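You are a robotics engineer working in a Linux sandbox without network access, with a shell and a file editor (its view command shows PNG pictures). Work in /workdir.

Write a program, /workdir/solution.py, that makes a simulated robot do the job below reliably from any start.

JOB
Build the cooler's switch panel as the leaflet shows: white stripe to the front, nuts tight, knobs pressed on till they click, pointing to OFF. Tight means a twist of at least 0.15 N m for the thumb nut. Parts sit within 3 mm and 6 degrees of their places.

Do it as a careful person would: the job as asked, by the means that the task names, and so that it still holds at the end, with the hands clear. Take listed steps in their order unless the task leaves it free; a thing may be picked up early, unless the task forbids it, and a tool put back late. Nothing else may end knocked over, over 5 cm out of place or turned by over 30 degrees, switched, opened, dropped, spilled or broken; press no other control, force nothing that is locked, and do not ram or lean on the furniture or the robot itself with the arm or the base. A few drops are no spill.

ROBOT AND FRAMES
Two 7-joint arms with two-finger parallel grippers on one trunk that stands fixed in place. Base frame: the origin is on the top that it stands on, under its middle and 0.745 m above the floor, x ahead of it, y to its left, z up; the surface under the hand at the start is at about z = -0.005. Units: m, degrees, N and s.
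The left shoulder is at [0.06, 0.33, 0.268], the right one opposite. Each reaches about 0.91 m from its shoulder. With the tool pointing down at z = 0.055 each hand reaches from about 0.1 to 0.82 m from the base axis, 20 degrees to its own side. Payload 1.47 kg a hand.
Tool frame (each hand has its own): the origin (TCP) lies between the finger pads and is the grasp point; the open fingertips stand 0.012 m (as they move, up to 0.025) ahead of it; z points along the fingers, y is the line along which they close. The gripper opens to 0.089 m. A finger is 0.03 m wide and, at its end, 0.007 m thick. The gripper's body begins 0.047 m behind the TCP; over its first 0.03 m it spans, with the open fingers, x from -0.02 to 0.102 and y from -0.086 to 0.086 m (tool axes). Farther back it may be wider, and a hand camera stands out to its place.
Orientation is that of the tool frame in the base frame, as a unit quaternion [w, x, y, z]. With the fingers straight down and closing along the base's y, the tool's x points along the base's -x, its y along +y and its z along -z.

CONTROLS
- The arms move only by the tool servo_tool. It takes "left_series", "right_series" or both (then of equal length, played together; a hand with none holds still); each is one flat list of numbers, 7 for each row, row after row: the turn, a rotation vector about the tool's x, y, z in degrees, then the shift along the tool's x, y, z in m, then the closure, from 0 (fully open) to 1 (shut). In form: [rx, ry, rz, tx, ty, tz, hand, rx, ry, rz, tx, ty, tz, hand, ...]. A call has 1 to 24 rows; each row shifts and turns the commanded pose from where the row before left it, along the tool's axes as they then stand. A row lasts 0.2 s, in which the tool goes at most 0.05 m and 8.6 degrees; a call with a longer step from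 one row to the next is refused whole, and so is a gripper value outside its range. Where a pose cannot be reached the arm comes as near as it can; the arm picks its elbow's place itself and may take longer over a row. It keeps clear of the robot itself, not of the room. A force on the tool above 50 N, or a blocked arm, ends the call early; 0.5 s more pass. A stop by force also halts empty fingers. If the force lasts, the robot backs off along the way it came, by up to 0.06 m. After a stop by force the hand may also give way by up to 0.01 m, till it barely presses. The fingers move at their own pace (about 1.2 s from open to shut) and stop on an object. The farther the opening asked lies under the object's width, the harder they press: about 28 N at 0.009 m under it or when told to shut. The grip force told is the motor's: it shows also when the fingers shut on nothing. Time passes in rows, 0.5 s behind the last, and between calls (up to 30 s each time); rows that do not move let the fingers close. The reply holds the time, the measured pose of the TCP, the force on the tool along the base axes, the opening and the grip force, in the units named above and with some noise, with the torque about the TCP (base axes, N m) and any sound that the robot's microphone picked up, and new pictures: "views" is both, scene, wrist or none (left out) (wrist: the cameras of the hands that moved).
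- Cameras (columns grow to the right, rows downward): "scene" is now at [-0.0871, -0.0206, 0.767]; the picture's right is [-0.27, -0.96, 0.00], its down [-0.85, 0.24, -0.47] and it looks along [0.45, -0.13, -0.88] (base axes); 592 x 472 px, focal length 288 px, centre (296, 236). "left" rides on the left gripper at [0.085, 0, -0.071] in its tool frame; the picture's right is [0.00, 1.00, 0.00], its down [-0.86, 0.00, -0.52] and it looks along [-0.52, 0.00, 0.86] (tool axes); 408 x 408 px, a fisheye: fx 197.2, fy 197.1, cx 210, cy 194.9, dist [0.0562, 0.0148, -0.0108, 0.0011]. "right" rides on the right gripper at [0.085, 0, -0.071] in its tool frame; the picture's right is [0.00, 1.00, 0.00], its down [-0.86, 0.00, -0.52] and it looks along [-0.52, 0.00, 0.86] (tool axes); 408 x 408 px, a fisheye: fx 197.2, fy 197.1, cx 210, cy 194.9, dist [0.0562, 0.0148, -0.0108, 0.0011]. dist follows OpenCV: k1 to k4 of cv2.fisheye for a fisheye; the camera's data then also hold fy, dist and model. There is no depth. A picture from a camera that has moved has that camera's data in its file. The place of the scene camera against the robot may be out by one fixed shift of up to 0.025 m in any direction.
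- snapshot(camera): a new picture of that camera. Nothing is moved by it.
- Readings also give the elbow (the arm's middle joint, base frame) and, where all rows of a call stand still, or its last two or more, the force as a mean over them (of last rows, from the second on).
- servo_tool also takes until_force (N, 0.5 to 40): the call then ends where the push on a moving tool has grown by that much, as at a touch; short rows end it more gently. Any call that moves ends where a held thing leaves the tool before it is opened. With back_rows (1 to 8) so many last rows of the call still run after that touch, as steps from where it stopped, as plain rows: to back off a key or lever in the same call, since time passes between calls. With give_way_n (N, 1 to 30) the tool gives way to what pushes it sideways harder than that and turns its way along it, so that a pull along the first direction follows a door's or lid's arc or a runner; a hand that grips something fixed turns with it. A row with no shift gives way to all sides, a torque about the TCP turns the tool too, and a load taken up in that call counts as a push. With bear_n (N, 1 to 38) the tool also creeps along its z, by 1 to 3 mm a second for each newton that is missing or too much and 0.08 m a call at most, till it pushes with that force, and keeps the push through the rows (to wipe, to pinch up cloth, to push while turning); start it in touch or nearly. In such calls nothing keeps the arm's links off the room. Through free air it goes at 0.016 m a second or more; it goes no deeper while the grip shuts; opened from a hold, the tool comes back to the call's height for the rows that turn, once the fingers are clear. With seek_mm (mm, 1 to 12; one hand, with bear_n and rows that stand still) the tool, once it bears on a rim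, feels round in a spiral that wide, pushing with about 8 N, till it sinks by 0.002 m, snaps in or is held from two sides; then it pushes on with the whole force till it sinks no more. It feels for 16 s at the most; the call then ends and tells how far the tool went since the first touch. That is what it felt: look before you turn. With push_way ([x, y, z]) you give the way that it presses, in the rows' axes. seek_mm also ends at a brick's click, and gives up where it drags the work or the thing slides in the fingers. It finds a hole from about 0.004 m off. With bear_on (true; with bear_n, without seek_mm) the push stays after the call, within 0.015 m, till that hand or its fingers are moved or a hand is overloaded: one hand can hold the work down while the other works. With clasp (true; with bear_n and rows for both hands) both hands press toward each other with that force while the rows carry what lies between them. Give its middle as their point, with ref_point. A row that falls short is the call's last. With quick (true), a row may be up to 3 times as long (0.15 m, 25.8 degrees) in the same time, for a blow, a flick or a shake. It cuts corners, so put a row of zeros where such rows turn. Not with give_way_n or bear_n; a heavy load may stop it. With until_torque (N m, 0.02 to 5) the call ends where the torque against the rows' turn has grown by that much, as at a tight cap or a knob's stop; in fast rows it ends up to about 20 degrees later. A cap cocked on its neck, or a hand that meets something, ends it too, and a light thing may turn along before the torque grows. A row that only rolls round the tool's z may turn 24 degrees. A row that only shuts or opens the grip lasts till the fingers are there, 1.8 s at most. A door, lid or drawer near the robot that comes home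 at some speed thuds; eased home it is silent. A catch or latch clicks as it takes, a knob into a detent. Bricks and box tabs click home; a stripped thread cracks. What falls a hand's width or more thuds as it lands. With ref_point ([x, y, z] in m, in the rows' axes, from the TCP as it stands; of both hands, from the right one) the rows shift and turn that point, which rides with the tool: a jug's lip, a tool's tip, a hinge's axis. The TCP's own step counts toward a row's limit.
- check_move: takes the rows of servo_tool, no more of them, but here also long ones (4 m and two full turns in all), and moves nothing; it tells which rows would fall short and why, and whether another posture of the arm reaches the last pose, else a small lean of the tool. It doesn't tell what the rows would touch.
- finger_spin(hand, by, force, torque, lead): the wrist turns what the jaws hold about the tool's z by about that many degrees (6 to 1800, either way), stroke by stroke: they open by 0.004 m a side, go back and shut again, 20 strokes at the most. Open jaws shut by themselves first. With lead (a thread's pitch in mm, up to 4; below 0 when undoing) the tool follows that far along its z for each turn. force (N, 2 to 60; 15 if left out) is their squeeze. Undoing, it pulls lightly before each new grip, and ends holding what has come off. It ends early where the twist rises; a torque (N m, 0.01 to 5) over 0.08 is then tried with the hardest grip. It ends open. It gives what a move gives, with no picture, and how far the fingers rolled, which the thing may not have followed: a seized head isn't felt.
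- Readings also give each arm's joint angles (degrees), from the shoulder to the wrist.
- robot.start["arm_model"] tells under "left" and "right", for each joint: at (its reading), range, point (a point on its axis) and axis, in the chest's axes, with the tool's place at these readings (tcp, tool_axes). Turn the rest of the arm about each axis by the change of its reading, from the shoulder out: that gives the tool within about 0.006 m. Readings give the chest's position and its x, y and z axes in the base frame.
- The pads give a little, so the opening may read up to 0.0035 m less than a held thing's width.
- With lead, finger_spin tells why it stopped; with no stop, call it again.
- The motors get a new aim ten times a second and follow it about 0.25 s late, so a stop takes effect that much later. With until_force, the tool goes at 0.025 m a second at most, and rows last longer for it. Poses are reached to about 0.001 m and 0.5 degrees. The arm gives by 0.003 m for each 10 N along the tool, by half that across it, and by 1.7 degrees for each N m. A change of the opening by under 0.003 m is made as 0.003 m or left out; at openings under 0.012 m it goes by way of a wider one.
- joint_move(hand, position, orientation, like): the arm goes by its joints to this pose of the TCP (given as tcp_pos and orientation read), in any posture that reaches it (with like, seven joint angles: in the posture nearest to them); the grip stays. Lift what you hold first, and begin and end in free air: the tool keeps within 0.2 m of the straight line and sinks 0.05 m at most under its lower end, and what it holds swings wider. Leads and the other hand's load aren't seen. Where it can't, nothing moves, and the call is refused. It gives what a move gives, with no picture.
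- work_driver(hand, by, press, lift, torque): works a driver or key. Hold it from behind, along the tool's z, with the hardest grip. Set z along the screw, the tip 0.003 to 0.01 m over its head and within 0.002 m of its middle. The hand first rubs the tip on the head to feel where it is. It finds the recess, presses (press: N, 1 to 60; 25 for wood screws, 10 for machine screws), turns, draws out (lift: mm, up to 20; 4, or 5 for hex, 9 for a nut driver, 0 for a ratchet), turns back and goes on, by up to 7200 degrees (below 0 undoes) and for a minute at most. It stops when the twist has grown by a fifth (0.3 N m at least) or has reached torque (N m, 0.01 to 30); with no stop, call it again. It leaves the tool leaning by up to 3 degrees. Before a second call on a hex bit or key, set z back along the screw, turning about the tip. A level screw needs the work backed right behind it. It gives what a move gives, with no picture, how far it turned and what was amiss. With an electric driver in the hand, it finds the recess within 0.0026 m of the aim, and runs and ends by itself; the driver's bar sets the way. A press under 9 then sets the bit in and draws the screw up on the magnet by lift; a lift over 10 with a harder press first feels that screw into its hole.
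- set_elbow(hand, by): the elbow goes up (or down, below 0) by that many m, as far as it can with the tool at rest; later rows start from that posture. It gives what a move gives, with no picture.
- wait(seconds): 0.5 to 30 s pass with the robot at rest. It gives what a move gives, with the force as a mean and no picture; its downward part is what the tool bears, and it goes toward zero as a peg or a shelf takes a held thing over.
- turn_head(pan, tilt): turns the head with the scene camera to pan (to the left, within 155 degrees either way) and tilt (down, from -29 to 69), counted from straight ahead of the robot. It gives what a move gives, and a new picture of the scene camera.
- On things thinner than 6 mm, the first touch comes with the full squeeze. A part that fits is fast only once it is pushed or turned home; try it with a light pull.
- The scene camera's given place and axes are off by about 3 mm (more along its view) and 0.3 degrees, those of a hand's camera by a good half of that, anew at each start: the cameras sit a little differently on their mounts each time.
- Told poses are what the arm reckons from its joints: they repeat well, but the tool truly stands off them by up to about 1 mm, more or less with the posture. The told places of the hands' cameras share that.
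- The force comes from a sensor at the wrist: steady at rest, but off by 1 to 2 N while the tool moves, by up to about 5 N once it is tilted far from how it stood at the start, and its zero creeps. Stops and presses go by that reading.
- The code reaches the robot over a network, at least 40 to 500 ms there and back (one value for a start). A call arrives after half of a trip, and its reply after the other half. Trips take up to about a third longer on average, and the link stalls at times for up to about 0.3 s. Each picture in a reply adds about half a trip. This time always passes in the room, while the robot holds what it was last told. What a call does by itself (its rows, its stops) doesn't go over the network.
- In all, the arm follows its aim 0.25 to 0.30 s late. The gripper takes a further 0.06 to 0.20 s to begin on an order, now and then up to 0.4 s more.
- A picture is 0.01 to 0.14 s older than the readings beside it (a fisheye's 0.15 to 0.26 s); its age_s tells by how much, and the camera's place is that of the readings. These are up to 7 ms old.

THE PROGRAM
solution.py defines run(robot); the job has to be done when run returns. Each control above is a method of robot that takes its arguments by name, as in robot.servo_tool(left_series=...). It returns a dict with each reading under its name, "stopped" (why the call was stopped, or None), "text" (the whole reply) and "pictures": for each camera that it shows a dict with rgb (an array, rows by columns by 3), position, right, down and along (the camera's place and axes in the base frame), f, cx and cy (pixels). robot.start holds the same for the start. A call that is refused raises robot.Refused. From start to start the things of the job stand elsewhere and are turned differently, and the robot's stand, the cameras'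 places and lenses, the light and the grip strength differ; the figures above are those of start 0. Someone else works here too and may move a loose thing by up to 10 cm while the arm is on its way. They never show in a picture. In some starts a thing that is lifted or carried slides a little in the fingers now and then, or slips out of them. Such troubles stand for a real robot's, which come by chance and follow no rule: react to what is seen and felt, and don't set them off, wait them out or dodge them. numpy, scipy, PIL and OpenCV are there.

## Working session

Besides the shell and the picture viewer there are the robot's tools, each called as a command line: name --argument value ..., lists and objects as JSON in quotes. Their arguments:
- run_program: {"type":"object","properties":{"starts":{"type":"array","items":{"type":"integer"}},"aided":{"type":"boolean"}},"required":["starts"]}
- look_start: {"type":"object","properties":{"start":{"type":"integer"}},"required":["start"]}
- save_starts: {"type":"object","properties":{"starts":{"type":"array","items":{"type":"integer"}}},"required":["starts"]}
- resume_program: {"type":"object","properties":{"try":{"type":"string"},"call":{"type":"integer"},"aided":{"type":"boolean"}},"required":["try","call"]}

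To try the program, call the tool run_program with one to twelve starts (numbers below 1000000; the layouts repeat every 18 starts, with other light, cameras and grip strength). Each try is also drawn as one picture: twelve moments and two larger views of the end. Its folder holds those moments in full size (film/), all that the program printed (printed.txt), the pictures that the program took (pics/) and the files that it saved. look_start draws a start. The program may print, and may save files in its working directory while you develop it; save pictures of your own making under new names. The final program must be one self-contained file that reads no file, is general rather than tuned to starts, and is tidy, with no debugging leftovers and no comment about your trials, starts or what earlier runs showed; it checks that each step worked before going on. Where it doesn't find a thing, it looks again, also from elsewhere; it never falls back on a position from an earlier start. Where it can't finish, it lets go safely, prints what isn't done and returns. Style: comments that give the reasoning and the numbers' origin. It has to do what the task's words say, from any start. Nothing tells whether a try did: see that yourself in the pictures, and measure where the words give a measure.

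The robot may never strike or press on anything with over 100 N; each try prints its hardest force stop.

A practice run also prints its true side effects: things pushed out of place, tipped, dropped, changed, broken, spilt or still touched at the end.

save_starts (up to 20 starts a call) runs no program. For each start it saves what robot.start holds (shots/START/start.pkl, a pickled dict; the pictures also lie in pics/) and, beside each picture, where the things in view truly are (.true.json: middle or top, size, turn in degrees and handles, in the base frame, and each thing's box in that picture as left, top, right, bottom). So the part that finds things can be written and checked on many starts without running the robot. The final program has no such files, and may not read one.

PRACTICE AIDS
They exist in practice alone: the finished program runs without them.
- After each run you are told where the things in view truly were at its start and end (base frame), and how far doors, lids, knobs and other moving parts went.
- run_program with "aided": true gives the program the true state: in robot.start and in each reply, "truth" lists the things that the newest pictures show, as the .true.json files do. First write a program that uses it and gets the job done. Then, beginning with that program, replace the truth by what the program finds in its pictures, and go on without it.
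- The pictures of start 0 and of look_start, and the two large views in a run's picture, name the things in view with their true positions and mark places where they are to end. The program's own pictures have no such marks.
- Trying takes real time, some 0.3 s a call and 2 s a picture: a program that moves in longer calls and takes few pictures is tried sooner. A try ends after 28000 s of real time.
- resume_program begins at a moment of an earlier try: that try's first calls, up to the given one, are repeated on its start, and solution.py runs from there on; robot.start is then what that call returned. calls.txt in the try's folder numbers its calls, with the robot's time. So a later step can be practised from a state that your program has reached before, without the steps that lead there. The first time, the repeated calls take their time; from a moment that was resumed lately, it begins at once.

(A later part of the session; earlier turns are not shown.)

```bash
cd /workdir && cat src/f_arm.py src/g_survey.py
```

```text
# ----------------------------------------------------------------------------
# The room and the arms.  The robot's own controls don't see the room, so every
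# posture and every way is checked here first.
# ----------------------------------------------------------------------------

class Room:
    """What is known of the surroundings."""

    def __init__(self, robot):
        self.height = -0.005  # The bench top as told, until the cameras have measured it.
        self.body = [Thing('mast', MAST, pose()), Thing('pole', POLE, POLE_POSE),
                     *[Thing('pillar', PILLAR, pose(at * [1, 1, 0])) for at in SHOULDER.values()]]
        self.wall, self.leaflet = Thing('wall', WALL), Thing('leaflet', LEAFLET)
        self.chassis, self.parts = Thing('chassis', CHASSIS_IN_JIG), all_parts()
        self.bench = None  # The piece of bench between the things on it, where it is sure to be bench.
        self.doing, self.mishaps = None, []  # The arm and tool pose of this step, and of each that went wrong.
        self.arms = [Arm(robot, self, side) for side in SHOULDER]

    def things(self, but=None):
        """All that lies or stands on the bench."""
        return [t for t in (self.leaflet, self.chassis, *self.parts) if t.pose is not None and t is not but]

    def gaps(self, centres, radii, but=None):
        """The room that a set of balls has to spare, with one column for each obstacle."""
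        # Big balls are links, whose place the servo may shift; the fingertips go where they are told.
        margin = np.where(radii > 0.03, 0.02, np.where(radii > 0.01, 0.005, 0.001))
        columns = [centres[..., 2] - self.height - radii - margin]
        columns += [t.gap(centres, radii + margin) for t in self.things(but)]
        columns += [t.gap(centres, radii + 0.01) for t in self.body]
        if self.wall.pose is not None:
            columns.append(self.wall.gap(centres, radii + 0.03))
        return np.stack(columns, -1).min(-2)

    def view(self, picture, arm=None, joints=None):
        """The view of a picture just taken or, with joints, of one that arm could take from there."""
        screens = self.body + [t for t in self.things() if t is self.leaflet]
        neighbours = [self.chassis, *self.parts]
        centres, radii, told = [], [], camera_of(picture)
        for a in self.arms:
            at = joints if a is arm and joints is not None else a.joints
            balls = BALLS[BALLS[:, 0] < 5] if a is arm else BALLS
            centres.append(ball_centres(a.side, at, balls))
            radii.append(balls[:, 4] * MM)
            screens.append(Thing('fingers', finger_shape(a.gap), a.tool if at is a.joints else tool_at(a.side, at)))
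            if a.load:
                screens.append(Thing(a.load.name, a.load.shape, a.load.pose))
                neighbours.remove(a.load)
        if joints is not None:
            told = tool_at(arm.side, joints) @ arm.mount
        return View(picture, told, arm, screens, neighbours, np.concatenate(centres), np.concatenate(radii))


def rows_between(start, target, step):
    """Servo rows, without the closure, along the straight line between two poses."""
    twist = Rotation.from_matrix(start[:3, :3].T @ target[:3, :3]).as_rotvec()
    way = start[:3, :3].T @ (target[:3, 3] - start[:3, 3])
    count = int(np.ceil(max(norm(way) / step, np.degrees(norm(twist)) / 8, 0.5)))
    return [[*np.degrees(twist / count), *Rotation.from_rotvec(-twist * i / count).apply(way / count)]
            for i in range(count)]


STILL = [0.0] * 6
OPEN = 0.089
# How far a degree of each joint moves the hand, against a degree of the first.
WEIGHTS = np.array([1, 1, 0.8, 0.8, 0.6, 0.6, 0.35])
# Joints two to six with the hand 0.58 m high, out of the other's way, and with
# the hand 0.19 m from its pillar, which lets it pass the mast.
DRAWN_UP, FOLDED = (-22, 0, 75, 0, 127), (-58, 0, 144, 0, 94)


class Arm:
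    def __init__(self, robot, room, side):
        self.robot, self.room, self.side = robot, room, side
        self.read(robot.start)
        self.closure = 0.0
        self.picture = robot.start['pictures'][side]
        self.mount = inverse(self.tool) @ camera_of(self.picture)
        self.lens_error = np.eye(4)
        self.load, self.in_hand, self.grasp, self.heard = None, None, None, ''
        self.column = Thing('waiting arm', Shape(cyl('white', 72, 200, 850)), pose(SHOULDER[side] * [1, 1, 0]))
        self.random = np.random.default_rng(0)

    @property
    def other(self):
        return next(a for a in self.room.arms if a is not self)

    def read(self, reply):
        w, x, y, z = reply[self.side + '_orientation']
        self.tool = pose(reply[self.side + '_tcp_pos'], Rotation.from_quat([x, y, z, w]).as_matrix())
        self.joints = np.array(reply[self.side + '_joint angles'])
        self.force = np.array(reply[self.side + '_wrist_force'])
        self.twist = reply[self.side + '_torque'][2]
        self.gap = reply[self.side + '_finger_gap']

    def call(self, control, **arguments):
        try:
            reply = getattr(self.robot, control)(**arguments)
        except self.robot.Refused as refusal:
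            raise NoWay(f'the {self.side} arm refuses a move: {refusal}') from refusal
        self.heard += reply.get('heard') or ''
        for arm in self.room.arms:
            arm.read(reply)
        for arm in self.room.arms:
            part = arm.load
            if part:
                part.pose = arm.tool @ arm.in_hand
                if 'left the tool' in reply['text'] or arm.gap < arm.grasp.width - 4 * MM:
                    arm.load = None
                    part.lose()
                    raise Slip(f'the {part.name} slipped out of the fingers')
        return reply

    def series(self, rows):
        return {self.side + '_series': [float(v) for row in rows for v in (*row, self.closure)]}

    def servo(self, rows, **options):
        """Plays rows.  A stop is trouble unless the call asked for it."""
        for i in range(0, len(rows), 24):
            reply = self.call('servo_tool', **self.series(rows[i:i + 24]), **options)
            if reply['stopped']:
                if 'asked' not in reply['stopped'] and 'seek_mm' not in options:
                    raise Trouble(reply['stopped'])
                break
        return reply

    def can_slide(self, target):
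        rows = rows_between(self.tool, target, 0.03)
        text = self.robot.check_move(**self.series(rows))['text']  #D
        if 'fall short' in text: note('SHORT', self.joints.round(), text[-260:].replace('\n', ' '))  #D
        return 'fall short' not in text  #D
        return 'fall short' not in self.robot.check_move(**self.series(rows))['text']

    def slide(self, target, step=0.02, **options):
        """A straight move.  It is checked first: after falling short, the arm would be off in all later rows."""
        if not self.can_slide(target):
            raise NoWay(f'the {self.side} hand does not reach far enough')
        return self.servo(rows_between(self.tool, target, step), **options)

    def settle(self, target, tolerance=0.25 * MM):
        """Brings the tool over target more finely than one move does.

        The joints stick through steps under a millimetre, so each correction goes by
        way of a point 5 mm higher and a little aside, which sets them all sliding alike.
        """
        outward = unit((target[:3, 3] - SHOULDER[self.side]) * [1, 1, 0])
        detour = nudged(target, [*(5 * UP + 2 * np.cross(UP, outward)) * MM, 0, 0, 0.02])
        start = self.tool
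        for _ in range(5):
            self.servo(rows_between(start, detour, 0.02) + rows_between(detour, target, 0.003))
            if norm((self.tool - target)[:2, 3]) < tolerance:
                break
            # Part of what is left is chance, and would come back reversed if all of it were corrected.
            start = shifted(self.tool, 0.4 * (target - self.tool)[:3, 3])

    def shift(self, by, step=0.02, **options):
        return self.servo(rows_between(self.tool, shifted(self.tool, by), step), **options)

    def roll(self, degrees, step=24, **options):
        count = int(abs(degrees) / step) + 1
        return self.servo([[0, 0, degrees / count, 0, 0, 0]] * count, **options)

    def grip(self, gap):
        self.closure = float(np.clip(1 - gap / OPEN, 0, 1))
        self.servo([STILL])

    def look(self, target=None):
        """A picture from the hand, here or at target.  It lags by a quarter second, hence the rows of rest."""
        rows = [STILL] if target is None else rows_between(self.tool, target, 0.02) + [STILL] * 2
        return self.room.view(self.servo(rows, views='wrist')['pictures'][self.side], self)

    def study(self, point):
        """Views of a point from here and from as nearly straight over it as there is room.

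        From straight over, errors of height and shaded sides don't shift what is seen.
        """
        here, views = self.tool, [self.look()]
        for share in (1, 0.5):
            over = shifted(here, share * (point - views[0].eye) * [1, 1, 0])
            if self.slid_posture(self.joints, over, self.gap) is not None and self.can_slide(over):
                views.append(self.look(over))
                self.shift((here - self.tool)[:3, 3])
                break
        return views

    def spare(self, joints, gap, work=None):
        """The room to spare in each of some postures, with one column for each obstacle.

        The part that is worked on counts neither as an obstacle nor as a load.
        """
        balls = [BALLS[9:], finger_balls(gap)]
        if self.load and not work:
            points = self.load.shape.rims()[0]
            balls.append([(7, *p, 2) for p in apply(self.in_hand, points[::len(points) // 60 + 1]) / MM])
        balls = np.concatenate(balls)
        centres, radii = ball_centres(self.side, joints, balls), balls[:, 4] * MM
        gaps = self.room.gaps(centres, radii, work or self.load)
        # The robot's own guard sets in where the balls are 16 to 22 mm apart.
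        return np.c_[gaps, self.other.column.gap(centres, radii).min(-1), self_gap(ball_centres(self.side, joints)) - 0.02]

    def between(self, joints, others):
        """The least room between this arm in each of some postures and the other in any of its."""
        balls = BALLS[5:]  # The pillars stand still, and count as part of the room.
        theirs = ball_centres(self.other.side, np.atleast_2d(others), balls)
        radii = (balls[:, 4:] + np.tile(balls[:, 4], len(theirs))) * MM
        return np.array([(cdist(centres, theirs.reshape(-1, 3)) - radii).min()
                         for centres in ball_centres(self.side, np.atleast_2d(joints), balls)])

    def plain_postures(self, count, heights, pitches=(0,)):
        """Random postures with the whole arm in one upright plane."""
        found = []
        while len(found) < count:
            place = SHOULDER[self.side] * [1, 1, 0] + [self.random.uniform(0.2, 0.55), 0, self.random.uniform(*heights)]
            joints = postures(self.side, pose(place, downward(180, self.random.choice(pitches))), np.zeros(1))
            for q in np.repeat(joints[np.abs(joints[:, 4]) < 1][:1], 4, 0):
                q[[0, 6]] = self.random.uniform(-160, 160, 2)
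                found.append(q)
        return np.array(found)

    def swings(self, bend, roll, step):
        """One bend of the arm, swung all round by its first joint."""
        return np.array([[q, *bend, roll] for q in self.joints[0] + np.arange(-300, 301, step) if abs(q) < 165])

    def nearest_posture(self, tool, like):
        joints = postures(self.side, tool, np.clip(like[6] * SENSE[self.side][6] + np.arange(-30, 30.1), -168, 168))
        return joints[np.abs(joints - like).sum(1).argmin()] if len(joints) else None

    def slid_posture(self, start, tool, gap, work=None):
        """The posture in which a short straight move from start ends, or None if it is not clear and smooth."""
        joints = self.nearest_posture(tool, start)
        if joints is None or np.abs(joints - start).max() > 45:
            return None
        return joints if self.spare(np.linspace(start, joints, 4)[1:], gap, work).min() >= 0 else None

    def route(self, goal, barred):
        """Postures that lead to goal by straight, clear joint moves (a lazily checked road map)."""
        def spare(joints):
            apart_by = self.between(joints, self.other.joints) - 0.05
            # Loose parts are 40 mm tall at most, and may have been moved since they were seen.
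            aloft = link_frames(self.side, joints)[0][:, 7, 2] - self.room.height - 0.09
            return np.c_[self.spare(joints, self.gap), apart_by, aloft]

        def clear(a, b):
            way = np.linspace(a, b, int(np.abs((b - a) * WEIGHTS).max() / 3) + 3)
            gaps, tips = spare(way), link_frames(self.side, way)[0][:, 7]
            # joint_move takes a way of its own if the straight one swings 0.2 m wide or sinks 0.05 m.
            direct = cdist(tips, np.linspace(tips[0], tips[-1], 20)).min(1).max() < 0.16
            direct &= tips[:, 2].min() > min(tips[0, 2], tips[-1, 2]) - 0.035
            return direct and (gaps >= np.minimum(np.minimum(gaps[0], gaps[-1]) - 0.003, 0.015)).all()

        if self.between(goal, self.other.joints)[0] < 0.012:
            raise NoWay('the arms are in each other\'s way')
        ends = np.array([self.joints, goal])
        raised = [self.nearest_posture(shifted(tool, lift * UP + out * unit(tool[:3, 3] - SHOULDER[self.side]) * [1, 1, 0]), q)
                  for q, tool in zip(ends, (self.tool, tool_at(self.side, goal)))
                  for lift in (0.03, 0.1, 0.22) for out in (-0.1, 0, 0.15)]
        plain = self.plain_postures(200, (0.12, 0.5))
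        plain[::2, 6] = ends[self.random.integers(2, size=len(plain[::2])), 6]
        stops = np.vstack([*(q for q in raised if q is not None), plain, np.linspace(*ends, 5)[1:-1],
                           self.swings(DRAWN_UP, goal[6], 30), *(self.swings(FOLDED, roll, 30) for roll in (-100, 100))])
        nodes = np.concatenate([ends, stops[spare(stops).min(1) > 0.01]])
        # Low ways are preferred, since a part may slip out of the fingers.
        heights = link_frames(self.side, nodes)[0][:, 7, 2]
        cost = cdist(nodes * WEIGHTS, nodes * WEIGHTS) + 20 + 100 * (heights + heights[:, None])
        for a, b in barred:
            cost[np.ix_(norm(nodes - a) < 10, norm(nodes - b) < 10)] = 0
        passed = np.zeros(cost.shape, bool)
        for attempt in range(400):
            # As long moves keep failing, chains of short ones are favoured, which thread narrow passages.
            before, path = dijkstra(cost ** min(1 + attempt // 40, 4), indices=0, return_predecessors=True)[1], [1]
            if before[1] < 0:
                break
            while path[0]:
                path.insert(0, before[path[0]])
            for a, b in zip(path, path[1:]):
                passed[a, b] = passed[a, b] or clear(nodes[a], nodes[b])
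                if not passed[a, b]:
                    cost[a, b] = cost[b, a] = 0
                    break
            else:
                short = [0]
                while short[-1] != 1:
                    short.append(next(b for b in path[::-1] if passed[short[-1], b] or clear(nodes[short[-1]], nodes[b])))
                return nodes[short[1:]]
        raise NoWay(f'the {self.side} arm has no clear way')

    def follow(self, goal):
        """Moves through free air into the posture goal, while the other arm stays put."""
        barred = []
        for _ in range(4):
            if np.abs(goal - self.joints).max() < 0.5:
                return
            for joints in self.route(goal, barred):
                tool = tool_at(self.side, joints)
                x, y, z, w = Rotation.from_matrix(tool[:3, :3]).as_quat().tolist()
                try:
                    reply = self.call('joint_move', hand=self.side, position=tool[:3, 3].tolist(),
                                      orientation=[w, x, y, z], like=joints.tolist())
                except NoWay:
                    note('refused', self.side, self.joints, joints)  #D
                    barred.append((self.joints, joints))
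                    break
                note('move', self.side, tool[:3, 3], joints.round(), 'off', np.abs(joints - self.joints).max())  #D
                if reply['stopped']:
                    raise Trouble(reply['stopped'])
            else:
                return
        raise NoWay(f'the {self.side} arm refuses the move')

    def travel(self, goal):
        """Moves into the posture goal.  Only one arm is out at a time: the other draws up first."""
        self.other.withdraw(np.linspace(self.joints, goal, 6))
        self.follow(goal)

    def withdraw(self, others):
        """Draws up, swung as little as will keep clear of some postures of the other arm."""
        joints = self.swings(DRAWN_UP, self.joints[6], 15)
        joints = joints[self.spare(joints, self.gap).min(1) > 0.01]
        price = np.abs(joints[:, 0] - self.joints[0]) - 4000 * np.minimum(self.between(joints, others), 0.08)
        for choice in joints[np.argsort(price)]:
            try:
                return self.follow(choice)
            except NoWay:
                continue

# ----------------------------------------------------------------------------
# Getting to know the bench
# ----------------------------------------------------------------------------

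def first_look(robot, room):
    """Finds the chassis, the leaflet and the wall roughly, before any arm moves."""
    picture = robot.start['pictures']['scene']
    for pan in (0, 35, -35, None):
        views = [room.view(picture)]
        chart = Chart(views, room.height + 0.008, (0.35, 0), (0.42, 0.72))
        # The robot faces the bench, so the chassis's back points more ahead than behind.
        likeness, chassis = chart.find(CHASSIS_IN_JIG, range(-180, 0, 5))
        chassis[2, 3] = room.height
        leaflet, quality = find_leaflet(views, chassis)
        if likeness > 0.2 and quality > 0.45:
            room.wall.pose = Chart(views, room.height).wall(chassis)
            room.chassis.pose, room.leaflet.pose = chassis, leaflet
            return
        if pan is not None:
            picture = robot.turn_head(pan=pan, tilt=62)['pictures']['scene']
    raise Trouble('the chassis and the leaflet are not to be seen')


def sweep(room, spots, views, count, heights=(0.2, 0.34), sharpness=600):
    """Adds up to count hand views, each time the one that shows most of what is still poorly seen.

    Sharpness is in pixels a metre on the bench, summed over the views as squares.
    """
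    def seen(view):
        scale = view.picture['f'] * (view.eye[2] - room.height) / norm(spots - view.eye) ** 2
        return np.minimum(view.shows(spots, grow=0.012) * (scale / sharpness) ** 2, 0.7)

    offers = []
    for arm in room.arms:
        joints = arm.plain_postures(240, heights, (0, -15, -25))
        offers += [(arm, q, seen(room.view(arm.picture, arm, q))) for q in joints[arm.spare(joints, arm.gap).min(1) > 0.03]]
    known = sum((seen(view) for view in views), np.zeros(len(spots)))
    for _ in range(count):
        gains = [np.sqrt(np.minimum(known + new, 1)).mean() - np.sqrt(np.minimum(known, 1)).mean() for *_, new in offers]
        # Past 80 degrees of its first joint an arm has to thread by the mast.
        effort = [1 + norm((q - arm.joints) * WEIGHTS) / 400 + (q[0] > 80) + (arm.tool[2, 3] > 0.5) for arm, q, _ in offers]
        best = np.argmax(np.divide(gains, effort))
        if gains[best] < 0.005:
            break
        arm, joints, _ = offers.pop(best)
        try:
            arm.travel(joints)
        except NoWay:
            note('noway', arm.side, arm.joints.round(), joints.round())  #D
            continue
        views.append(arm.look())
        known += seen(views[-1])
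        note('sweep', arm.side, gains[best], np.minimum(known, 1).mean())  #D
    return views


def on_bench(room, points):
    """Whether points are over the bench, which is 0.8 m deep, and within a hand's reach."""
    depth = -apply(inverse(room.wall.pose), points)[..., 1]
    reach = np.minimum(*[norm((points - at)[..., :2]) for at in SHOULDER.values()])
    return (depth > 0.04) & (depth < 0.82) & (reach < 0.85)


def bench_spots(room, centre, radius):
    """A grid over a round piece of the bench."""
    grid = np.mgrid[-1:1:25j, -1:1:25j, 0:1].reshape(3, -1).T
    spots = [*centre[:2], room.height + 0.015] + grid[norm(grid) <= 1] * radius
    return spots[on_bench(room, spots)]


def measure_bench(room, views):
    """Replaces the scene camera's rough places by those from the hands, which also give the height."""
    rough = room.chassis.pose
    chart = Chart(views, room.height + 0.008, rough[:2, 3], (0.24, 0.24))
    chassis = chart.find(CHASSIS_IN_JIG, yaw_of(rough) + np.arange(-6, 6.1, 2))[1]
    chassis[2, 3] = room.height
    room.chassis.pose, quality = refine(views, CHASSIS_IN_JIG, chassis, LEVEL, (4, 3, 2, 2))
    note('chassis', room.chassis.pose, quality)  #D
    if quality < 0.4:
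        raise Trouble('the hand cameras do not find the chassis')
    room.chassis.pose = calibrate(views, room.arms, room.chassis.shape, room.chassis.pose)
    room.chassis.shape = CHASSIS
    room.height = room.chassis.pose[2, 3]
    shift = (room.chassis.pose - rough)[:3, 3]
    room.wall.pose = shifted(room.wall.pose, shift)
    leaflet, room.leaflet.pose = shifted(room.leaflet.pose, shift), None
    room.leaflet.pose = refine(views, LEAFLET_FACE, leaflet, reaches=(8, 5, 3, 2))[0]
    note('leaflet', room.leaflet.pose, apart(leaflet, room.leaflet.pose))  #D
```

```bash
cd /workdir && cat src/h_parts.py src/i_plan.py
```

```text
# ----------------------------------------------------------------------------
# The parts: how each is found and how it may be held
# ----------------------------------------------------------------------------

# A part that is there scores over the first; other things hardly ever reach the second.
LIKELY, SURE = 0.2, 0.5


class Part(Thing):
    """A loose part.

    widths maps each yaw of the hand against the part to the part's width there, in mm.
    tips are the heights of the fingertips over its foot, the best first, and offsets places along it.
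    period is the turn after which it fits its seat again, and mark tells its front from its back.
    """

    def __init__(self, name, shape, widths, tips, period, mark=None, offsets=(0,)):
        super().__init__(name, shape)
        self.widths, self.tips, self.period, self.mark, self.offsets = widths, tips, period, mark, offsets
        self.round = shape.round[0]
        self.seated, self.last_seen = False, None

    def lose(self):
        self.last_seen, self.pose = self.middle, None

    def holds(self, pitches):
        """The price, the tool's pose in the part's frame and the part's width for each way to hold it."""
        for pitch, (yaw, width), tip, offset in itertools.product(pitches, self.widths.items(), self.tips, self.offsets):
            price = 3 * abs(pitch) + 30 * self.tips.index(tip) + 2 * abs(offset)
            # A leaning finger, 30 mm wide, dips one corner.
            dip, axes = abs(np.sin(np.radians(pitch))), downward(yaw, pitch)
            tips = np.array([offset, 0, max(tip + 6 * dip, 3 + 15 * dip)]) * MM
            yield price, pose(tips - fingertip(width * MM) * axes[:, 2], axes), width * MM

    def fit(self, views, poses, span=0.018):
        """A score from 0 to 1 and the pose that fits best near one of some poses, which go once round."""
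        def scored(at):
            at, quality = refine(views, self.shape, at, ON_BENCH[:5] + (0,) if self.round else ON_BENCH, (3, 2, 2))
            return quality * resemblance(views, self.shape, at), at

        gains, poses = aim(views, self.shape, poses, span)
        crests = [i for i in np.argsort(-gains) if gains[i] >= max(gains[i - 1], np.roll(gains, -1)[i])]
        best = max((scored(poses[i]) for i in crests[:4]), key=first)
        if LIKELY / 3 < best[0] < SURE:
            # Faint colours aim poorly, so the edges get a chance from some places nearby.
            best = max(best, *(scored(shifted(best[1], 4 * MM * way)) for way in HEXAGON), key=first)
        return best

    def face(self, views, at):
        """The pose at, turned so that the part's mark is where the views show it."""
        if self.mark:
            for turns in (np.arange(0, 360, 8), np.arange(-6, 6.1)) if self.round else ((0, 180),):
                at = max((at @ pose(yaw=t) for t in turns), key=lambda p: mark_evidence(views, self.shape, p, *self.mark))
        return at


def all_parts():
    def all_round(width, start=0):
        return dict.fromkeys(range(start, 360, 30), width)

    # The fingertips stay over the 8 mm high frames and rings, and over the feet of lamp and fuse holder.
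    parts = [Part(colour + ' switch', switch_shape(colour), {0: 26, 90: 30, 180: 26, 270: 30}, (10,), 360, ('brass', 'bench'))
             for colour in ('yellow', 'black', 'blue')]
    parts += [Part('fuse holder', FUSE, all_round(13), (15.5,), 30), Part('pilot lamp', LAMP, all_round(12), (15,), 30),
              Part('capacitor', CAPACITOR, {0: 36, 90: 18, 180: 36, 270: 18}, (12,), 180),
              Part('face plate', PLATE, {0: 58, 180: 58}, (9, 14), 360, ('white', 'navy'), (0, 30, -30, 60, -60))]
    parts += [Part('thumb nut', NUT, all_round(22), (4,), 30) for _ in range(2)]
    # A knob has twelve flats.  Taken by its corners it would turn in the fingers.
    return parts + [Part('pointer knob', KNOB, all_round(38, 15), (3.5, 8), 360, ('red', 'white')) for _ in range(3)]


def peaks(layer, where):
    """The cells of a layer's local maxima, the highest first."""
    cells = np.argwhere((layer == cv2.dilate(layer, np.ones((5, 5)))) & (layer > 0.15) & where)
    return cells[np.argsort(-layer[tuple(cells.T)])]


def dark_spots(views, height, centre, span):
    """The capacitor's top is as grey as the bench: it shows by its dark, colourless sides alone."""
    chart = Chart(views, height + 0.006, centre, (span, span))
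    dark = np.clip(-chart.tints[..., 0], 0, 0.3) * (norm(chart.tints[..., 1:]) < 0.1)
    return 10 * (blurred(dark, 4) - blurred(dark, 10)) * np.minimum(chart.weight / 400 ** 2, 1)


def find_parts(room, views, wanted, centre, span):
    """Gives a pose to each wanted part that the views show within span of centre."""
    chart = Chart(views, room.height + 0.016, centre, (span, span))
    cells = np.stack(np.indices(chart.weight.shape), -1)
    ground = chart.points(cells) * [1, 1, 0] + (room.height + 0.003) * UP
    free = (chart.weight > 1) & on_bench(room, ground)
    for thing in room.body + room.things():
        free[free] = thing.gap(ground[free], 0.006, 0) > 0
    for part in sorted(wanted, key=lambda p: (p.shape is CAPACITOR, -p.shape.size)):
        if part.shape is PLATE:
            likeness, at = chart.find(PLATE, range(0, 180, 4), free, rim=10)
            hints = [(likeness, at[:3, 3], yaw_of(at) + np.arange(-7, 8))]
        else:
            layer = dark_spots(views, room.height, centre, span) if part.shape is CAPACITOR else chart.likeness(part.shape)
            hints = [(layer[tuple(cell)], chart.points(cell), [0] if part.round else range(0, part.period, 15))
                     for cell in peaks(layer, free)[:6 if part.shape is CAPACITOR else 3]]
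        found = []
        for likeness, place, yaws in hints:
            near = sorted((v for v in views if v.shows(place[None])[0]), key=lambda v: norm(v.eye - place))
            score, at = part.fit(near[:5] or views[-1:], [pose([*place[:2], room.height], yaw=yaw) for yaw in yaws])
            note('cand', part.name, score, at, likeness)  #D
            if score > LIKELY and all(t.gap(apply(at, part.shape.middle[None]), 0.004) > 0 for t in room.things()):
                found.append((score * likeness, at, near))
            if score > SURE:
                break
        if found:
            score, at, near = max(found, key=first)
            part.pose = part.face(near, at)
            free[free] = part.gap(ground[free], 0.008, 0) > 0
            note('found', part.name, score, part.pose)  #D


# ----------------------------------------------------------------------------
# Planning: which hand takes a part, how, and whether it has to be set down on the way
# ----------------------------------------------------------------------------

# hold is the tool's pose in the part's frame; joints are those of the hand hovering over it.
Grasp = namedtuple('Grasp', 'price arm hold width opening joints')
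Plan = namedtuple('Plan', 'price grasp goal joints final')
LET_GO = 8 * MM  # How far the fingers open past a part to release it.


def hover_over(room, tool):
    """The pose back along the fingers from which a held part clears the 55 mm studs."""
    return tool @ pose([0, 0, max(room.height + 0.12 - tool[2, 3], 0.06) / tool[2, 2]])


class Planner:
    """Prices the ways of moving one part.  A price counts roughly in degrees of wrist travel."""

    def __init__(self, room, part):
        self.room, self.part, self.known = room, part, {}

    def reach(self, arm, tool, gap):
        """The price of working at a tool pose and the posture for hovering over it, or None."""
        key = (arm, gap, *np.round(tool, 4).flat)
            self.known[key] = self.work_out(arm, tool, gap)

    def work_out(self, arm, tool, gap):
        hover = hover_over(self.room, tool)
        joints = postures(arm.side, tool)
        if not len(joints):
            return None
        balls = np.concatenate([BALLS[BALLS[:, 0] == 7], finger_balls(gap)])
        centres = np.array([apply(m, balls[:, 1:4] * MM) for m in np.linspace(tool, hover, 5)])
        gaps = self.room.gaps(centres, balls[:, 4] * MM, self.part).min(0)
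        if gaps.min() < 0:
            return None
        fixed = 4000 * np.clip(0.01 - gaps[1:], 0, None).sum()
        for culprit, at in self.room.mishaps:
            distance, angle = apart(at, tool)
            fixed += (culprit is arm and distance < 0.08) * (50 + 150 * (angle < 20))
        # Behind the mast is hard to get to.
        x, y, _ = hover[:3, 3] - SHOULDER[arm.side]
        fixed += 100 * (np.degrees(np.arctan2(y, x)) * SENSE[arm.side][0] > 115)
        # Plain postures are best: the arm in one plane and off its joints' ends.
        price = np.abs(joints) @ [0, 0, 0.6, 0, 1, 0, 0.1] + 4 * np.clip(25 - slack(joints), 0, None)
        for batch in np.array_split(np.argsort(price), len(joints) // 24 + 1):
            spare = arm.spare(joints[batch], gap, self.part)
            prices = fixed + price[batch] + 1500 * np.clip(0.02 - spare[:, -7:], 0, None).sum(1)
            for k in [k for k in np.argsort(prices) if spare[k].min() >= 0][:3]:
                high = arm.slid_posture(joints[batch[k]], hover, gap, self.part)
                if high is not None:
                    return prices[k], high
        return None

    def grasps(self, at, pitches):
        """All ways to take the part where it stands at a pose, the cheapest first."""
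        found = []
        for arm, (price, hold, width) in itertools.product(self.room.arms, self.part.holds(pitches)):
            for extra, opening in ((0, width + 2 * LET_GO), (40, width + LET_GO)):
                way = self.reach(arm, at @ hold, opening)
                if way:
                    found.append(Grasp(price + extra + way[0], arm, hold, width, opening, way[1]))
                    break
        return sorted(found, key=lambda grasp: grasp.price)

    def carry(self, grasps, goals, final):
        """The cheapest plan that takes the part to one of some poses in one go, or None."""
        plans = []
        for grasp, goal in itertools.product(grasps, goals):
            way = self.reach(grasp.arm, goal @ grasp.hold, grasp.width + LET_GO)
            if way:
                swing = norm((way[1] - grasp.joints) * WEIGHTS)
                plans.append(Plan(grasp.price + way[0] + 0.2 * swing, grasp, goal, way[1], final))
        return min(plans, key=lambda plan: plan.price, default=None)

    def resting_places(self):
        """Lists of poses at free spots of the bench, first those that suit both arms."""
        room, shape = self.room, self.part.shape
        spots = bench_spots(room, room.chassis.middle, 0.5)
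        spots = spots[room.bench.find_simplex(spots[:, :2]) >= 0] * [1, 1, 0] + room.height * UP
        obstacles = room.body + room.things(self.part)
        free = np.min([thing.gap(spots + 0.01 * UP, 0, 0.2) for thing in obstacles], 0)
        stretch = [np.abs(norm((spots - at)[:, :2]) - 0.42) for at in SHOULDER.values()]
        price = np.max(stretch, 0) + np.min(stretch, 0) - 4 * np.minimum(free, 0.1)
        rim = shape.rims()[0][::4]
        for _ in range(8):
            spot = spots[price.argmin()]
            price[norm(spots - spot) < 0.1] += 1
            poses = [pose(spot, yaw=yaw_of(room.chassis.pose) + yaw) for yaw in range(0, 360, 30)]
            yield [at for at in poses if min(thing.gap(apply(at, rim), 0).min() for thing in obstacles) > 0.025]

    def plan(self, seat):
        """The next move on the part's way to its seat."""
        seats = [seat @ pose(yaw=yaw) for yaw in range(0, 360, self.part.period)]
        grasps = self.grasps(self.part.pose, (0,))
        plans = [self.carry(grasps, seats, True)]
        if not plans[0] or plans[0].price > 300:
            if not grasps or grasps[0].price > 150:
                grasps = self.grasps(self.part.pose, (0, 15, -15, 27, -27, 39, -39, 50, -50))
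            grasps = [g for arm in self.room.arms for g in [g for g in grasps if g.arm is arm][:3]]
            for poses in self.resting_places():
                for at in poses[:self.part.period // 30]:
                    leg = self.carry(grasps, poses if self.part.period == 30 else [at], False)
                    rest = leg and self.carry(self.grasps(at, (0,)), seats, True)
                    if rest:
                        plans.append(leg._replace(price=leg.price + rest.price + 150))
                if len(plans) > 3:
                    break
        if not any(plans):
            raise Trouble(f'no hand can bring the {self.part.name} to its seat')
        return min(filter(None, plans), key=lambda plan: plan.price)
```

```bash
cd /workdir && cat src/j_work.py; cat dev/mk.sh dev/ed.py dev/n.sh dev/devwrap.py dev/fake.py dev/kp.py
```

```text
# ----------------------------------------------------------------------------
# Taking, carrying and setting in
# ----------------------------------------------------------------------------

def search(room, wanted, centre, radius):
    """Looks for some parts around a place, and then all over the bench."""
    for centre, radius, count in ((centre, radius, 4), (room.chassis.middle, 0.7, 14)):
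        views = sweep(room, bench_spots(room, centre, radius), [], count, (0.14, 0.28), 1300)
        keep('search', part=wanted[0].name, views=views, at=pose(centre), radius=radius, height=room.height, wall=room.wall.pose)  #D
        find_parts(room, views, [p for p in wanted if p.pose is None], centre, radius + 0.04)
        if all(part.pose is not None for part in wanted):
            return
    raise Trouble(f'the {next(p for p in wanted if p.pose is None).name} is not to be found')


def measure_part(arm, part):
    """Measures the part under a hovering hand.  False if it is no longer as it was."""
    views = arm.study(part.middle)
    yaws = [0] if part.round else range(-4, 5, 2) if part.shape is PLATE else range(0, part.period, 15)
    score, at = part.fit(views, [part.pose @ pose(yaw=yaw) for yaw in yaws])
    at = part.face(views, at)
    at, quality = refine(views, part.shape, at, (0.01, 0.01, 0.0005 * (len(views) - 1), 0, 0, 0.3 * (not part.round)), (2, 1.5))
    distance, angle = apart(at, part.pose)
    note('measure', part.name, len(views), score, quality, at, distance * 1000, angle, true_of(part, at))  #D
    keep('measure', part=part.name, views=views, at=at, prior=part.pose)  #D
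    if score < LIKELY:
        part.lose()
        return False
    part.pose = at
    return distance < 0.01 and angle < 12


def check_load(arm, view):
    """How the held part lies in the fingers."""
    own = View(view.picture, arm.mount, arm, [Thing('fingers', finger_shape(arm.gap), np.eye(4))])
    at, quality = refine([own], arm.load.shape, arm.in_hand, (0.005, 0.001, 0, 0, 0, 0), (7, 4, 2, 1.5))
    note('load', arm.load.name, quality, (at - arm.in_hand)[:3, 3] * 1000, arm.gap, true_of(arm.load, arm.load.pose))  #D
    keep('load', part=arm.load.name, views=[own], at=arm.in_hand)  #D


def take(part, grasp):
    arm, tool = grasp.arm, part.pose @ grasp.hold
    hover = hover_over(arm.room, tool)
    arm.slide(hover)
    if arm.slide(tool, 0.005, until_force=4)['stopped']:
        raise Trouble(f'the fingers met something on the way down to the {part.name}')
    arm.grip(0)
    note('grip', part.name, arm.gap, (inverse(tool) @ arm.tool)[:3, 3] * 1000, arm.force)  #D
    if abs(arm.gap - grasp.width) > 2 * MM:
        raise Trouble(f'the fingers shut to {arm.gap / MM:.0f} mm, which is not the width of the {part.name}')
    # The fingers centre the part and square it up; along them it stays where it was seen.
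    arm.load, arm.grasp, arm.in_hand, arm.heard = part, grasp, inverse(grasp.hold), ''
    arm.in_hand[::2, 3] = (inverse(arm.tool) @ part.pose)[::2, 3]
    arm.slide(hover)


def measure_seat(arm, seat):
    """The seat's pose as the hovering hand sees it, which takes in that arm's own errors."""
    chassis = arm.room.chassis
    views = arm.study(apply(chassis.pose, seat.place + seat.entry * UP))
    keep('seat', part=seat.name, views=views, at=chassis.pose, place=seat.place)  #D
    if arm.load:
        check_load(arm, views[-1])
    if seat.pin:
        expected = chassis.pose @ pose(seat.place)
        at, quality = refine(views, seat.pin, expected, (0.002, 0.002, 0, 0, 0, 0), (4, 2, 1.5))
        note('pin', len(views), quality, (inverse(chassis.pose) @ at)[:3, 3] * 1000)  #D
        return at if quality > 0.25 else expected
    at, quality = refine(views, CHASSIS, chassis.pose, LEVEL, (4, 2, 1.5))
    note('seat', len(views), quality, inverse(chassis.pose) @ at)  #D
    if quality < 0.35:
        raise Trouble(f'the {arm.side} hand does not see the seat')
    chassis.pose = at
    return at @ pose(seat.place)


def lower(arm, goal, entry, enough, feel=False):
    """Lowers the held part from over the height of its first possible touch to within enough of goal."""
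    target = goal @ inverse(arm.in_hand)
    # On the way down the joints' friction carries the hand 0.4 mm outward.
    inward = unit((SHOULDER[arm.side] - target[:3, 3]) * [1, 1, 0])
    high = shifted(target, (entry + 4 * MM) * UP + 0.4 * MM * inward)
    arm.slide(shifted(target, (arm.tool - target)[2, 3] * UP))
    if not arm.can_slide(target):
        raise NoWay(f'the {arm.side} hand cannot get down with the {arm.load.name}')
    arm.settle(high)
    note('settled', (inverse(high) @ arm.tool)[:3, 3] * 1000, apart(high, arm.tool)[1], yaw_of(inverse(high) @ arm.tool))  #D

    def short():
        return (arm.tool - target)[2, 3]

    for force, step in ((3, 2 * MM), (8, 0.7 * MM)):
        if short() > enough:
            arm.shift(-(short() + 4 * MM) * UP, step, until_force=force)
            note('touch', force, (inverse(target) @ arm.tool)[:3, 3] * 1000, arm.force, true_of(arm.load, arm.load.pose))  #D
    if feel and short() > enough:
        reply = arm.servo([STILL] * 3, bear_n=8, seek_mm=2.5)
        note('seek', (inverse(target) @ arm.tool)[:3, 3] * 1000, arm.force, reply['stopped'])  #D
    if short() > enough:
        check_load(arm, arm.look())  #D
        arm.shift((high - arm.tool)[2, 3] * UP, 0.005)
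        return False
    return True


def release(arm):
    arm.load = None
    arm.grip(arm.gap + LET_GO)
    arm.shift((hover_over(arm.room, arm.tool) - arm.tool)[:3, 3])


def set_down(arm, plan):
    arm.room.doing = arm, plan.goal @ plan.grasp.hold
    arm.travel(plan.joints)
    if not lower(arm, plan.goal, 12 * MM, 10 * MM):
        raise Trouble(f'the {arm.load.name} met something over the bench')
    arm.load, part = None, arm.load
    part.pose = plan.goal
    release(arm)


def free_hands(room):
    """After trouble: lifts the hands, and puts what they still hold on the bench."""
    for arm in room.arms:
        if arm.closure == 1 and not arm.load:
            arm.grip(arm.gap + LET_GO)
        if arm.tool[2, 3] < room.height + 0.11:
            arm.shift((hover_over(room, arm.tool) - arm.tool)[:3, 3], 0.01)
        if arm.load:
            planner = Planner(room, arm.load)
            plans = (planner.carry([arm.grasp], poses, False) for poses in planner.resting_places())
            plan = min(itertools.islice(filter(None, plans), 3), key=first, default=None)
            if not plan:
                raise Trouble(f'there is no place to put the {arm.load.name}')
            set_down(arm, plan)


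def tighten(arm, nut):
    """Runs the nut down its stud stroke by stroke, till the wrist feels it tight."""
    opening = arm.gap + LET_GO
    arm.grip(opening)
    # With the tips 6.5 mm over the plate, the pads cover the nut's rim all the way down.
    arm.shift((nut.pose[2, 3] + 6.5 * MM + fingertip(opening) - arm.tool[2, 3]) * UP)
    rolls = np.arange(-180, 181, 5)
    joints = arm.joints + np.outer(rolls, np.eye(7)[6] * SENSE[arm.side])
    barred = rolls[(arm.spare(joints, opening, nut).min(1) < 0) | (np.abs(joints[:, 6]) > 160)]
    end = max(barred[barred > 0].min(initial=185) - 5, 0)
    stroke = min(end - barred[barred < 0].max(initial=-185) - 5, 180)
    note('stroke', end, stroke, arm.joints)  #D
    if stroke < 30:
        raise NoWay(f'the {arm.side} hand has no room to turn the nut')
    halfway = arm.tool @ pose(yaw=end - stroke / 2)

    def ahead():
        return stroke / 2 - yaw_of(inverse(halfway) @ arm.tool)

    snug, zeros = False, []
    for _ in range(3600 // stroke):
        arm.roll(ahead() - stroke)
        zeros.append(arm.twist)
        arm.grip(0)
        if abs(arm.gap - arm.grasp.width) > 2 * MM:
            raise Trouble('the nut is not between the fingers')
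        snug, twists = arm.roll(ahead(), 3 if snug else 10, until_torque=0.1)['stopped'], [0]
        note('turn', arm.twist, arm.force, arm.tool, arm.gap, snug)  #D
        while snug and ahead() > 0:
            arm.roll(2.5)
            twists.append(arm.twist - np.mean(zeros))
            note('  tight', twists[-1], arm.tool, true_of(nut, nut.pose))  #D
            if min(twists[-2:]) > 0.21:
                return
        arm.grip(opening)
    raise Trouble('the nut does not get tight')


def click(arm, knob):
    """Presses the knob down till it snaps on."""
    def press(limit):
        zero, top = arm.force, arm.tool[2, 3]
        while 'snap' not in arm.heard and (arm.force - zero)[2] < limit and top - arm.tool[2, 3] < 4 * MM:
            arm.shift([*(arm.force - zero)[:2] * 0.15 * MM, -1.2 * MM])
            note('press', arm.heard, arm.force - zero, (top - arm.tool[2, 3]) * 1000)  #D
        arm.shift((arm.force - zero)[2] * 0.3 * MM * UP)
        return 'snap' in arm.heard

    if not press(24):
        arm.grip(arm.gap + LET_GO)
        arm.shift(0.025 * UP)
        arm.grip(0)
        arm.shift(-0.02 * UP, MM, until_force=3)
        if not press(40):
            raise Trouble('the knob does not click')


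Seat = namedtuple('Seat', 'name place entry enough pin finish')


def leaflet_steps():
    """The seats in the leaflet's order."""
    def seat(name, x, z, entry, enough, pin=None, finish=None):
        return Seat(name, np.array([x, 0, z]) * MM, entry * MM, enough * MM, pin, finish)

    return [seat('yellow switch', 72, 11, 8, 3), seat('black switch', 0, 11, 8, 3), seat('blue switch', -72, 11, 8, 3),
            seat('fuse holder', 36, 11, 8, 3), seat('pilot lamp', -36, 11, 8, 3), seat('capacitor', -110, 11, 9, 3),
            seat('face plate', 0, 11, 28, 2.5),
            *[seat('thumb nut', x, 37, 18, 9, STUD, tighten) for x in (-137, 137)],
            *[seat('pointer knob', x, 40, 11, 6, SHAFT, click) for x in (-72, 0, 72)]]


def try_seat(room, seat):
    """One go at filling a seat.  False if the part has only come nearer to it."""
    parts = [p for p in room.parts if p.name == seat.name and not p.seated]
    for part in parts:
        if part.pose is None:
            search(room, [part], part.last_seen, 0.14)
    at = room.chassis.pose @ pose(seat.place)
    plan, part = min(((Planner(room, p).plan(at), p) for p in parts), key=lambda choice: choice[0].price)
    grasp, arm = plan.grasp, plan.grasp.arm
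    note('PLAN', part.name, arm.side, plan.price, plan.final, grasp.hold, grasp.joints.round(), plan.joints.round())  #D
    goal = plan.goal
    if part.shape is PLATE and plan.final:
        room.doing = arm, plan.goal @ grasp.hold
        arm.travel(plan.joints)
        goal = measure_seat(arm, seat)
    room.doing = arm, part.pose @ grasp.hold
    arm.grip(grasp.opening)
    arm.travel(grasp.joints)
    if not measure_part(arm, part):
        return False
    take(part, grasp)
    if not plan.final:
        set_down(arm, plan)
        return False
    room.doing = arm, plan.goal @ grasp.hold
    arm.travel(plan.joints)
    if part.shape is not PLATE:
        goal = measure_seat(arm, seat) @ inverse(at) @ plan.goal
    else:  #D
        check_load(arm, arm.look())  #D
    for ahead in (0,) if part.shape is PLATE else (0, 1.2, -1.2):
        if lower(arm, shifted(goal, arm.tool[:3, 0] * ahead * MM), seat.entry, seat.enough, part.shape is not PLATE):
            break
    else:
        raise Trouble(f'the {part.name} does not go in')
    arm.load, part.pose = None, goal
    if seat.finish:
        seat.finish(arm, part)
    release(arm)
    views = arm.study(part.middle)
    score, at = part.fit(views, [goal])
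    at = part.face(views, at)
    note('released', part.name, score, inverse(room.chassis.pose) @ at, true_of(part, part.pose))  #D
    keep('released', part=part.name, views=views, at=part.pose)  #D
    part.seated = True
    return True


def fill(room, seat):
    for _ in range(9):
        try:
            free_hands(room)
            room.doing = None
            if try_seat(room, seat):
                return
        except Trouble as trouble:
            print(f'{seat.name}: {trouble}')
            if 'to be found' in str(trouble): raise  #D
            if room.doing and not isinstance(trouble, Slip):
                room.mishaps.append(room.doing)
    raise Trouble(f'the {seat.name} could not be fitted')


def survey(robot, room):
    first_look(robot, room)
    views = [room.view(arm.picture, arm) for arm in room.arms]
    for arm in room.arms:
        arm.shift(max(0.35 - arm.tool[2, 3], 0) * UP, 0.04)
    sweep(room, bench_spots(room, room.chassis.middle, 0.5), views, 10)
    measure_bench(room, views)
    find_parts(room, views, room.parts, room.chassis.middle, 0.66)
    missing = [part for part in room.parts if part.pose is None]
    if missing:
        search(room, missing, room.chassis.middle, 0.4)
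    room.bench = Delaunay([thing.pose[:2, 3] for thing in room.body + room.things()])


def run(robot):
    room = Room(robot)
    survey(robot, room)
    for seat in leaflet_steps():
        fill(room, seat)
    print('done')
#!/bin/bash
# usage: mk.sh [extra dev files]
cd /workdir; cat src/*.py "$@" dev/devwrap.py > solution.py; python -c "import ast;ast.parse(open('solution.py').read())" && wc -l solution.py
def sub(f,a,b):
    f='/workdir/src/'+f if '/' not in f else f
    s=open(f).read();assert s.count(a)==1,(f,a,s.count(a));open(f,'w').write(s.replace(a,b))
def cut(f,a,b,new):
    """replace from a up to (not including) b"""
    f='/workdir/src/'+f if '/' not in f else f
    s=open(f).read();i=s.index(a);j=s.index(b,i) if b else len(s);open(f,'w').write(s[:i]+new+s[j:])
#!/bin/bash
# usage: n.sh run pattern
grep -hE "$2" /workdir/runs/$1/notes.txt | sed 's/  */ /g; s/\[ /[/g' | sed -E 's/([0-9]\.[0-9]{3})[0-9]+/\1/g' | cut -c1-${3:-170}


# ---- development harness (not part of the final program)
import pickle, time, traceback
_LOG=[];_T0=time.time();_NOW=[0.0];_TRUTH={}
def note(*a):
    def f(x):
        if isinstance(x,np.ndarray) and x.shape==(4,4): return f'<{(x[:3,3]*1000).round(1)} y{yaw_of(x):.1f} l{lean_of(x):.1f}>'
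        if isinstance(x,(float,np.floating)): return f'{x:.4g}'
        if isinstance(x,np.ndarray): return np.array2string(x,precision=4,suppress_small=True,max_line_width=300)
        if isinstance(x,(list,tuple)): return '('+' '.join(f(i) for i in x)+')'
        return str(x)
    _NOTES.write(f'[{_NOW[0]:.0f}/{time.time()-_T0:.0f}#{len(_LOG)}] '+' '.join(f(x) for x in a)+'\n');_NOTES.flush()
_KEEP=[]
def keep(tag,views,**k):
    _KEEP.append(dict(tag=tag,call=len(_LOG),views=[dict(picture=v.picture,camera=v.camera,centres=v.centres,radii=v.radii,screens=[(t.name,t.shape.solids,t.pose) for t in v.screens],neighbours=[(t.name,t.pose) for t in v.neighbours]) for v in views],**k))
def true_of(part,at):
    for _,_,r in _LOG[::-1]:
        if r.get('truth'):
            c=[t for t in r['truth'] if t['name']==part.name]
            if not c: return 'T?'
            t=min(c,key=lambda t:norm(t['centre']-at[:3,3]));d=(t['centre']-apply(at,part.shape.middle))*1000
            return f"T[{d[0]:.1f} {d[1]:.1f} {1000*(t['foot_top_z'][0]-at[2,3]):.1f} y{wrap(t['yaw']-yaw_of(at)):.1f} l{t.get('tilt')}]"
    return ''
class _Spy:
    def __init__(s,r): s.r=r;s.start=r.start;s.Refused=r.Refused
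    def __getattr__(s,n):
        def call(**k):
            r=getattr(s.r,n)(**k);_NOW[0]=r.get('time',_NOW[0]);_LOG.append((n,k,r));return r
        return call
_run=run;_print=print
def print(*a): _print(*a);note('PRINT',*a)
def run(robot):
    global _NOTES
    _NOTES=open('notes.txt','w');_LOG.append(('start',{},robot.start))
    try: _run(_Spy(robot))
    except Exception: print(traceback.format_exc()[-1200:])
    note('end cpu',time.process_time());pickle.dump((_LOG,_KEEP),open('log.pkl','wb'))
from maps import *
class Refused(Exception): pass
class Fake:
    Refused=Refused
    def __init__(s,n):
        s.start=pickle.load(open(f'/workdir/shots/{n}/start.pkl','rb'));s.r=dict(s.start);s.moves=0
    def set(s,side,q):
        T=tool_at(side,q);x,y,z,w=Rotation.from_matrix(T[:3,:3]).as_quat()
        s.r.update({side+'_tcp_pos':T[:3,3],side+'_orientation':[w,x,y,z],side+'_joint angles':q});p=s.start['pictures'][side]
        C=T@inverse(tool_at(side,s.start[side+'_joint angles']))@camera_of(p)
        s.r['pictures']={side:dict(p,position=C[:3,3],right=C[:3,0],down=C[:3,1],along=C[:3,2])};return dict(s.r)
    def joint_move(s,hand,position,orientation,like): s.moves+=1;return s.set(hand,np.array(like))
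    def check_move(s,**k): return {'text':''}
    def servo_tool(s,**k):
        side='left' if 'left_series' in k else 'right';q=np.array(s.r[side+'_joint angles']);T=tool_at(side,q)
        for row in np.reshape(k[side+'_series'],(-1,7)):
            T=T@pose(row[3:6],Rotation.from_rotvec(np.radians(row[:3])).as_matrix())
            Q=postures(side,T,np.arange(-168,168.1,0.5));q=Q[abs(Q-q).sum(1).argmin()];s.r[side+'_finger_gap']=OPEN*(1-row[6])
        return s.set(side,q)
from rp import *
SH={p.name:p.shape for p in all_parts()};SH['chassis']=CHASSIS
PT={p.name:p for p in all_parts()}
for k in PT: PT[k].shape=SH[k]
def keeps(d):
    L,K=both(d)
    for k in K:
        k['views']=[View(v['picture'],v['camera'],FakeArm('x'),[Thing(n,SH.get(n) or Shape(*[('hole',*x[1:]) for x in s]),p) for n,s,p in v['screens']],[Thing(n,SH[n],p) for n,p in v['neighbours']],v['centres'],v['radii']) for v in k['views']]
        c,a,r=[l for l in L[:k['call']] if l[0]=='servo_tool'][-1];k['side']='left' if 'left_series' in a else 'right';A=FakeArm(k['side']);A.take(r);k['tool']=A.tool;k['reply']=r
    return L,K
```

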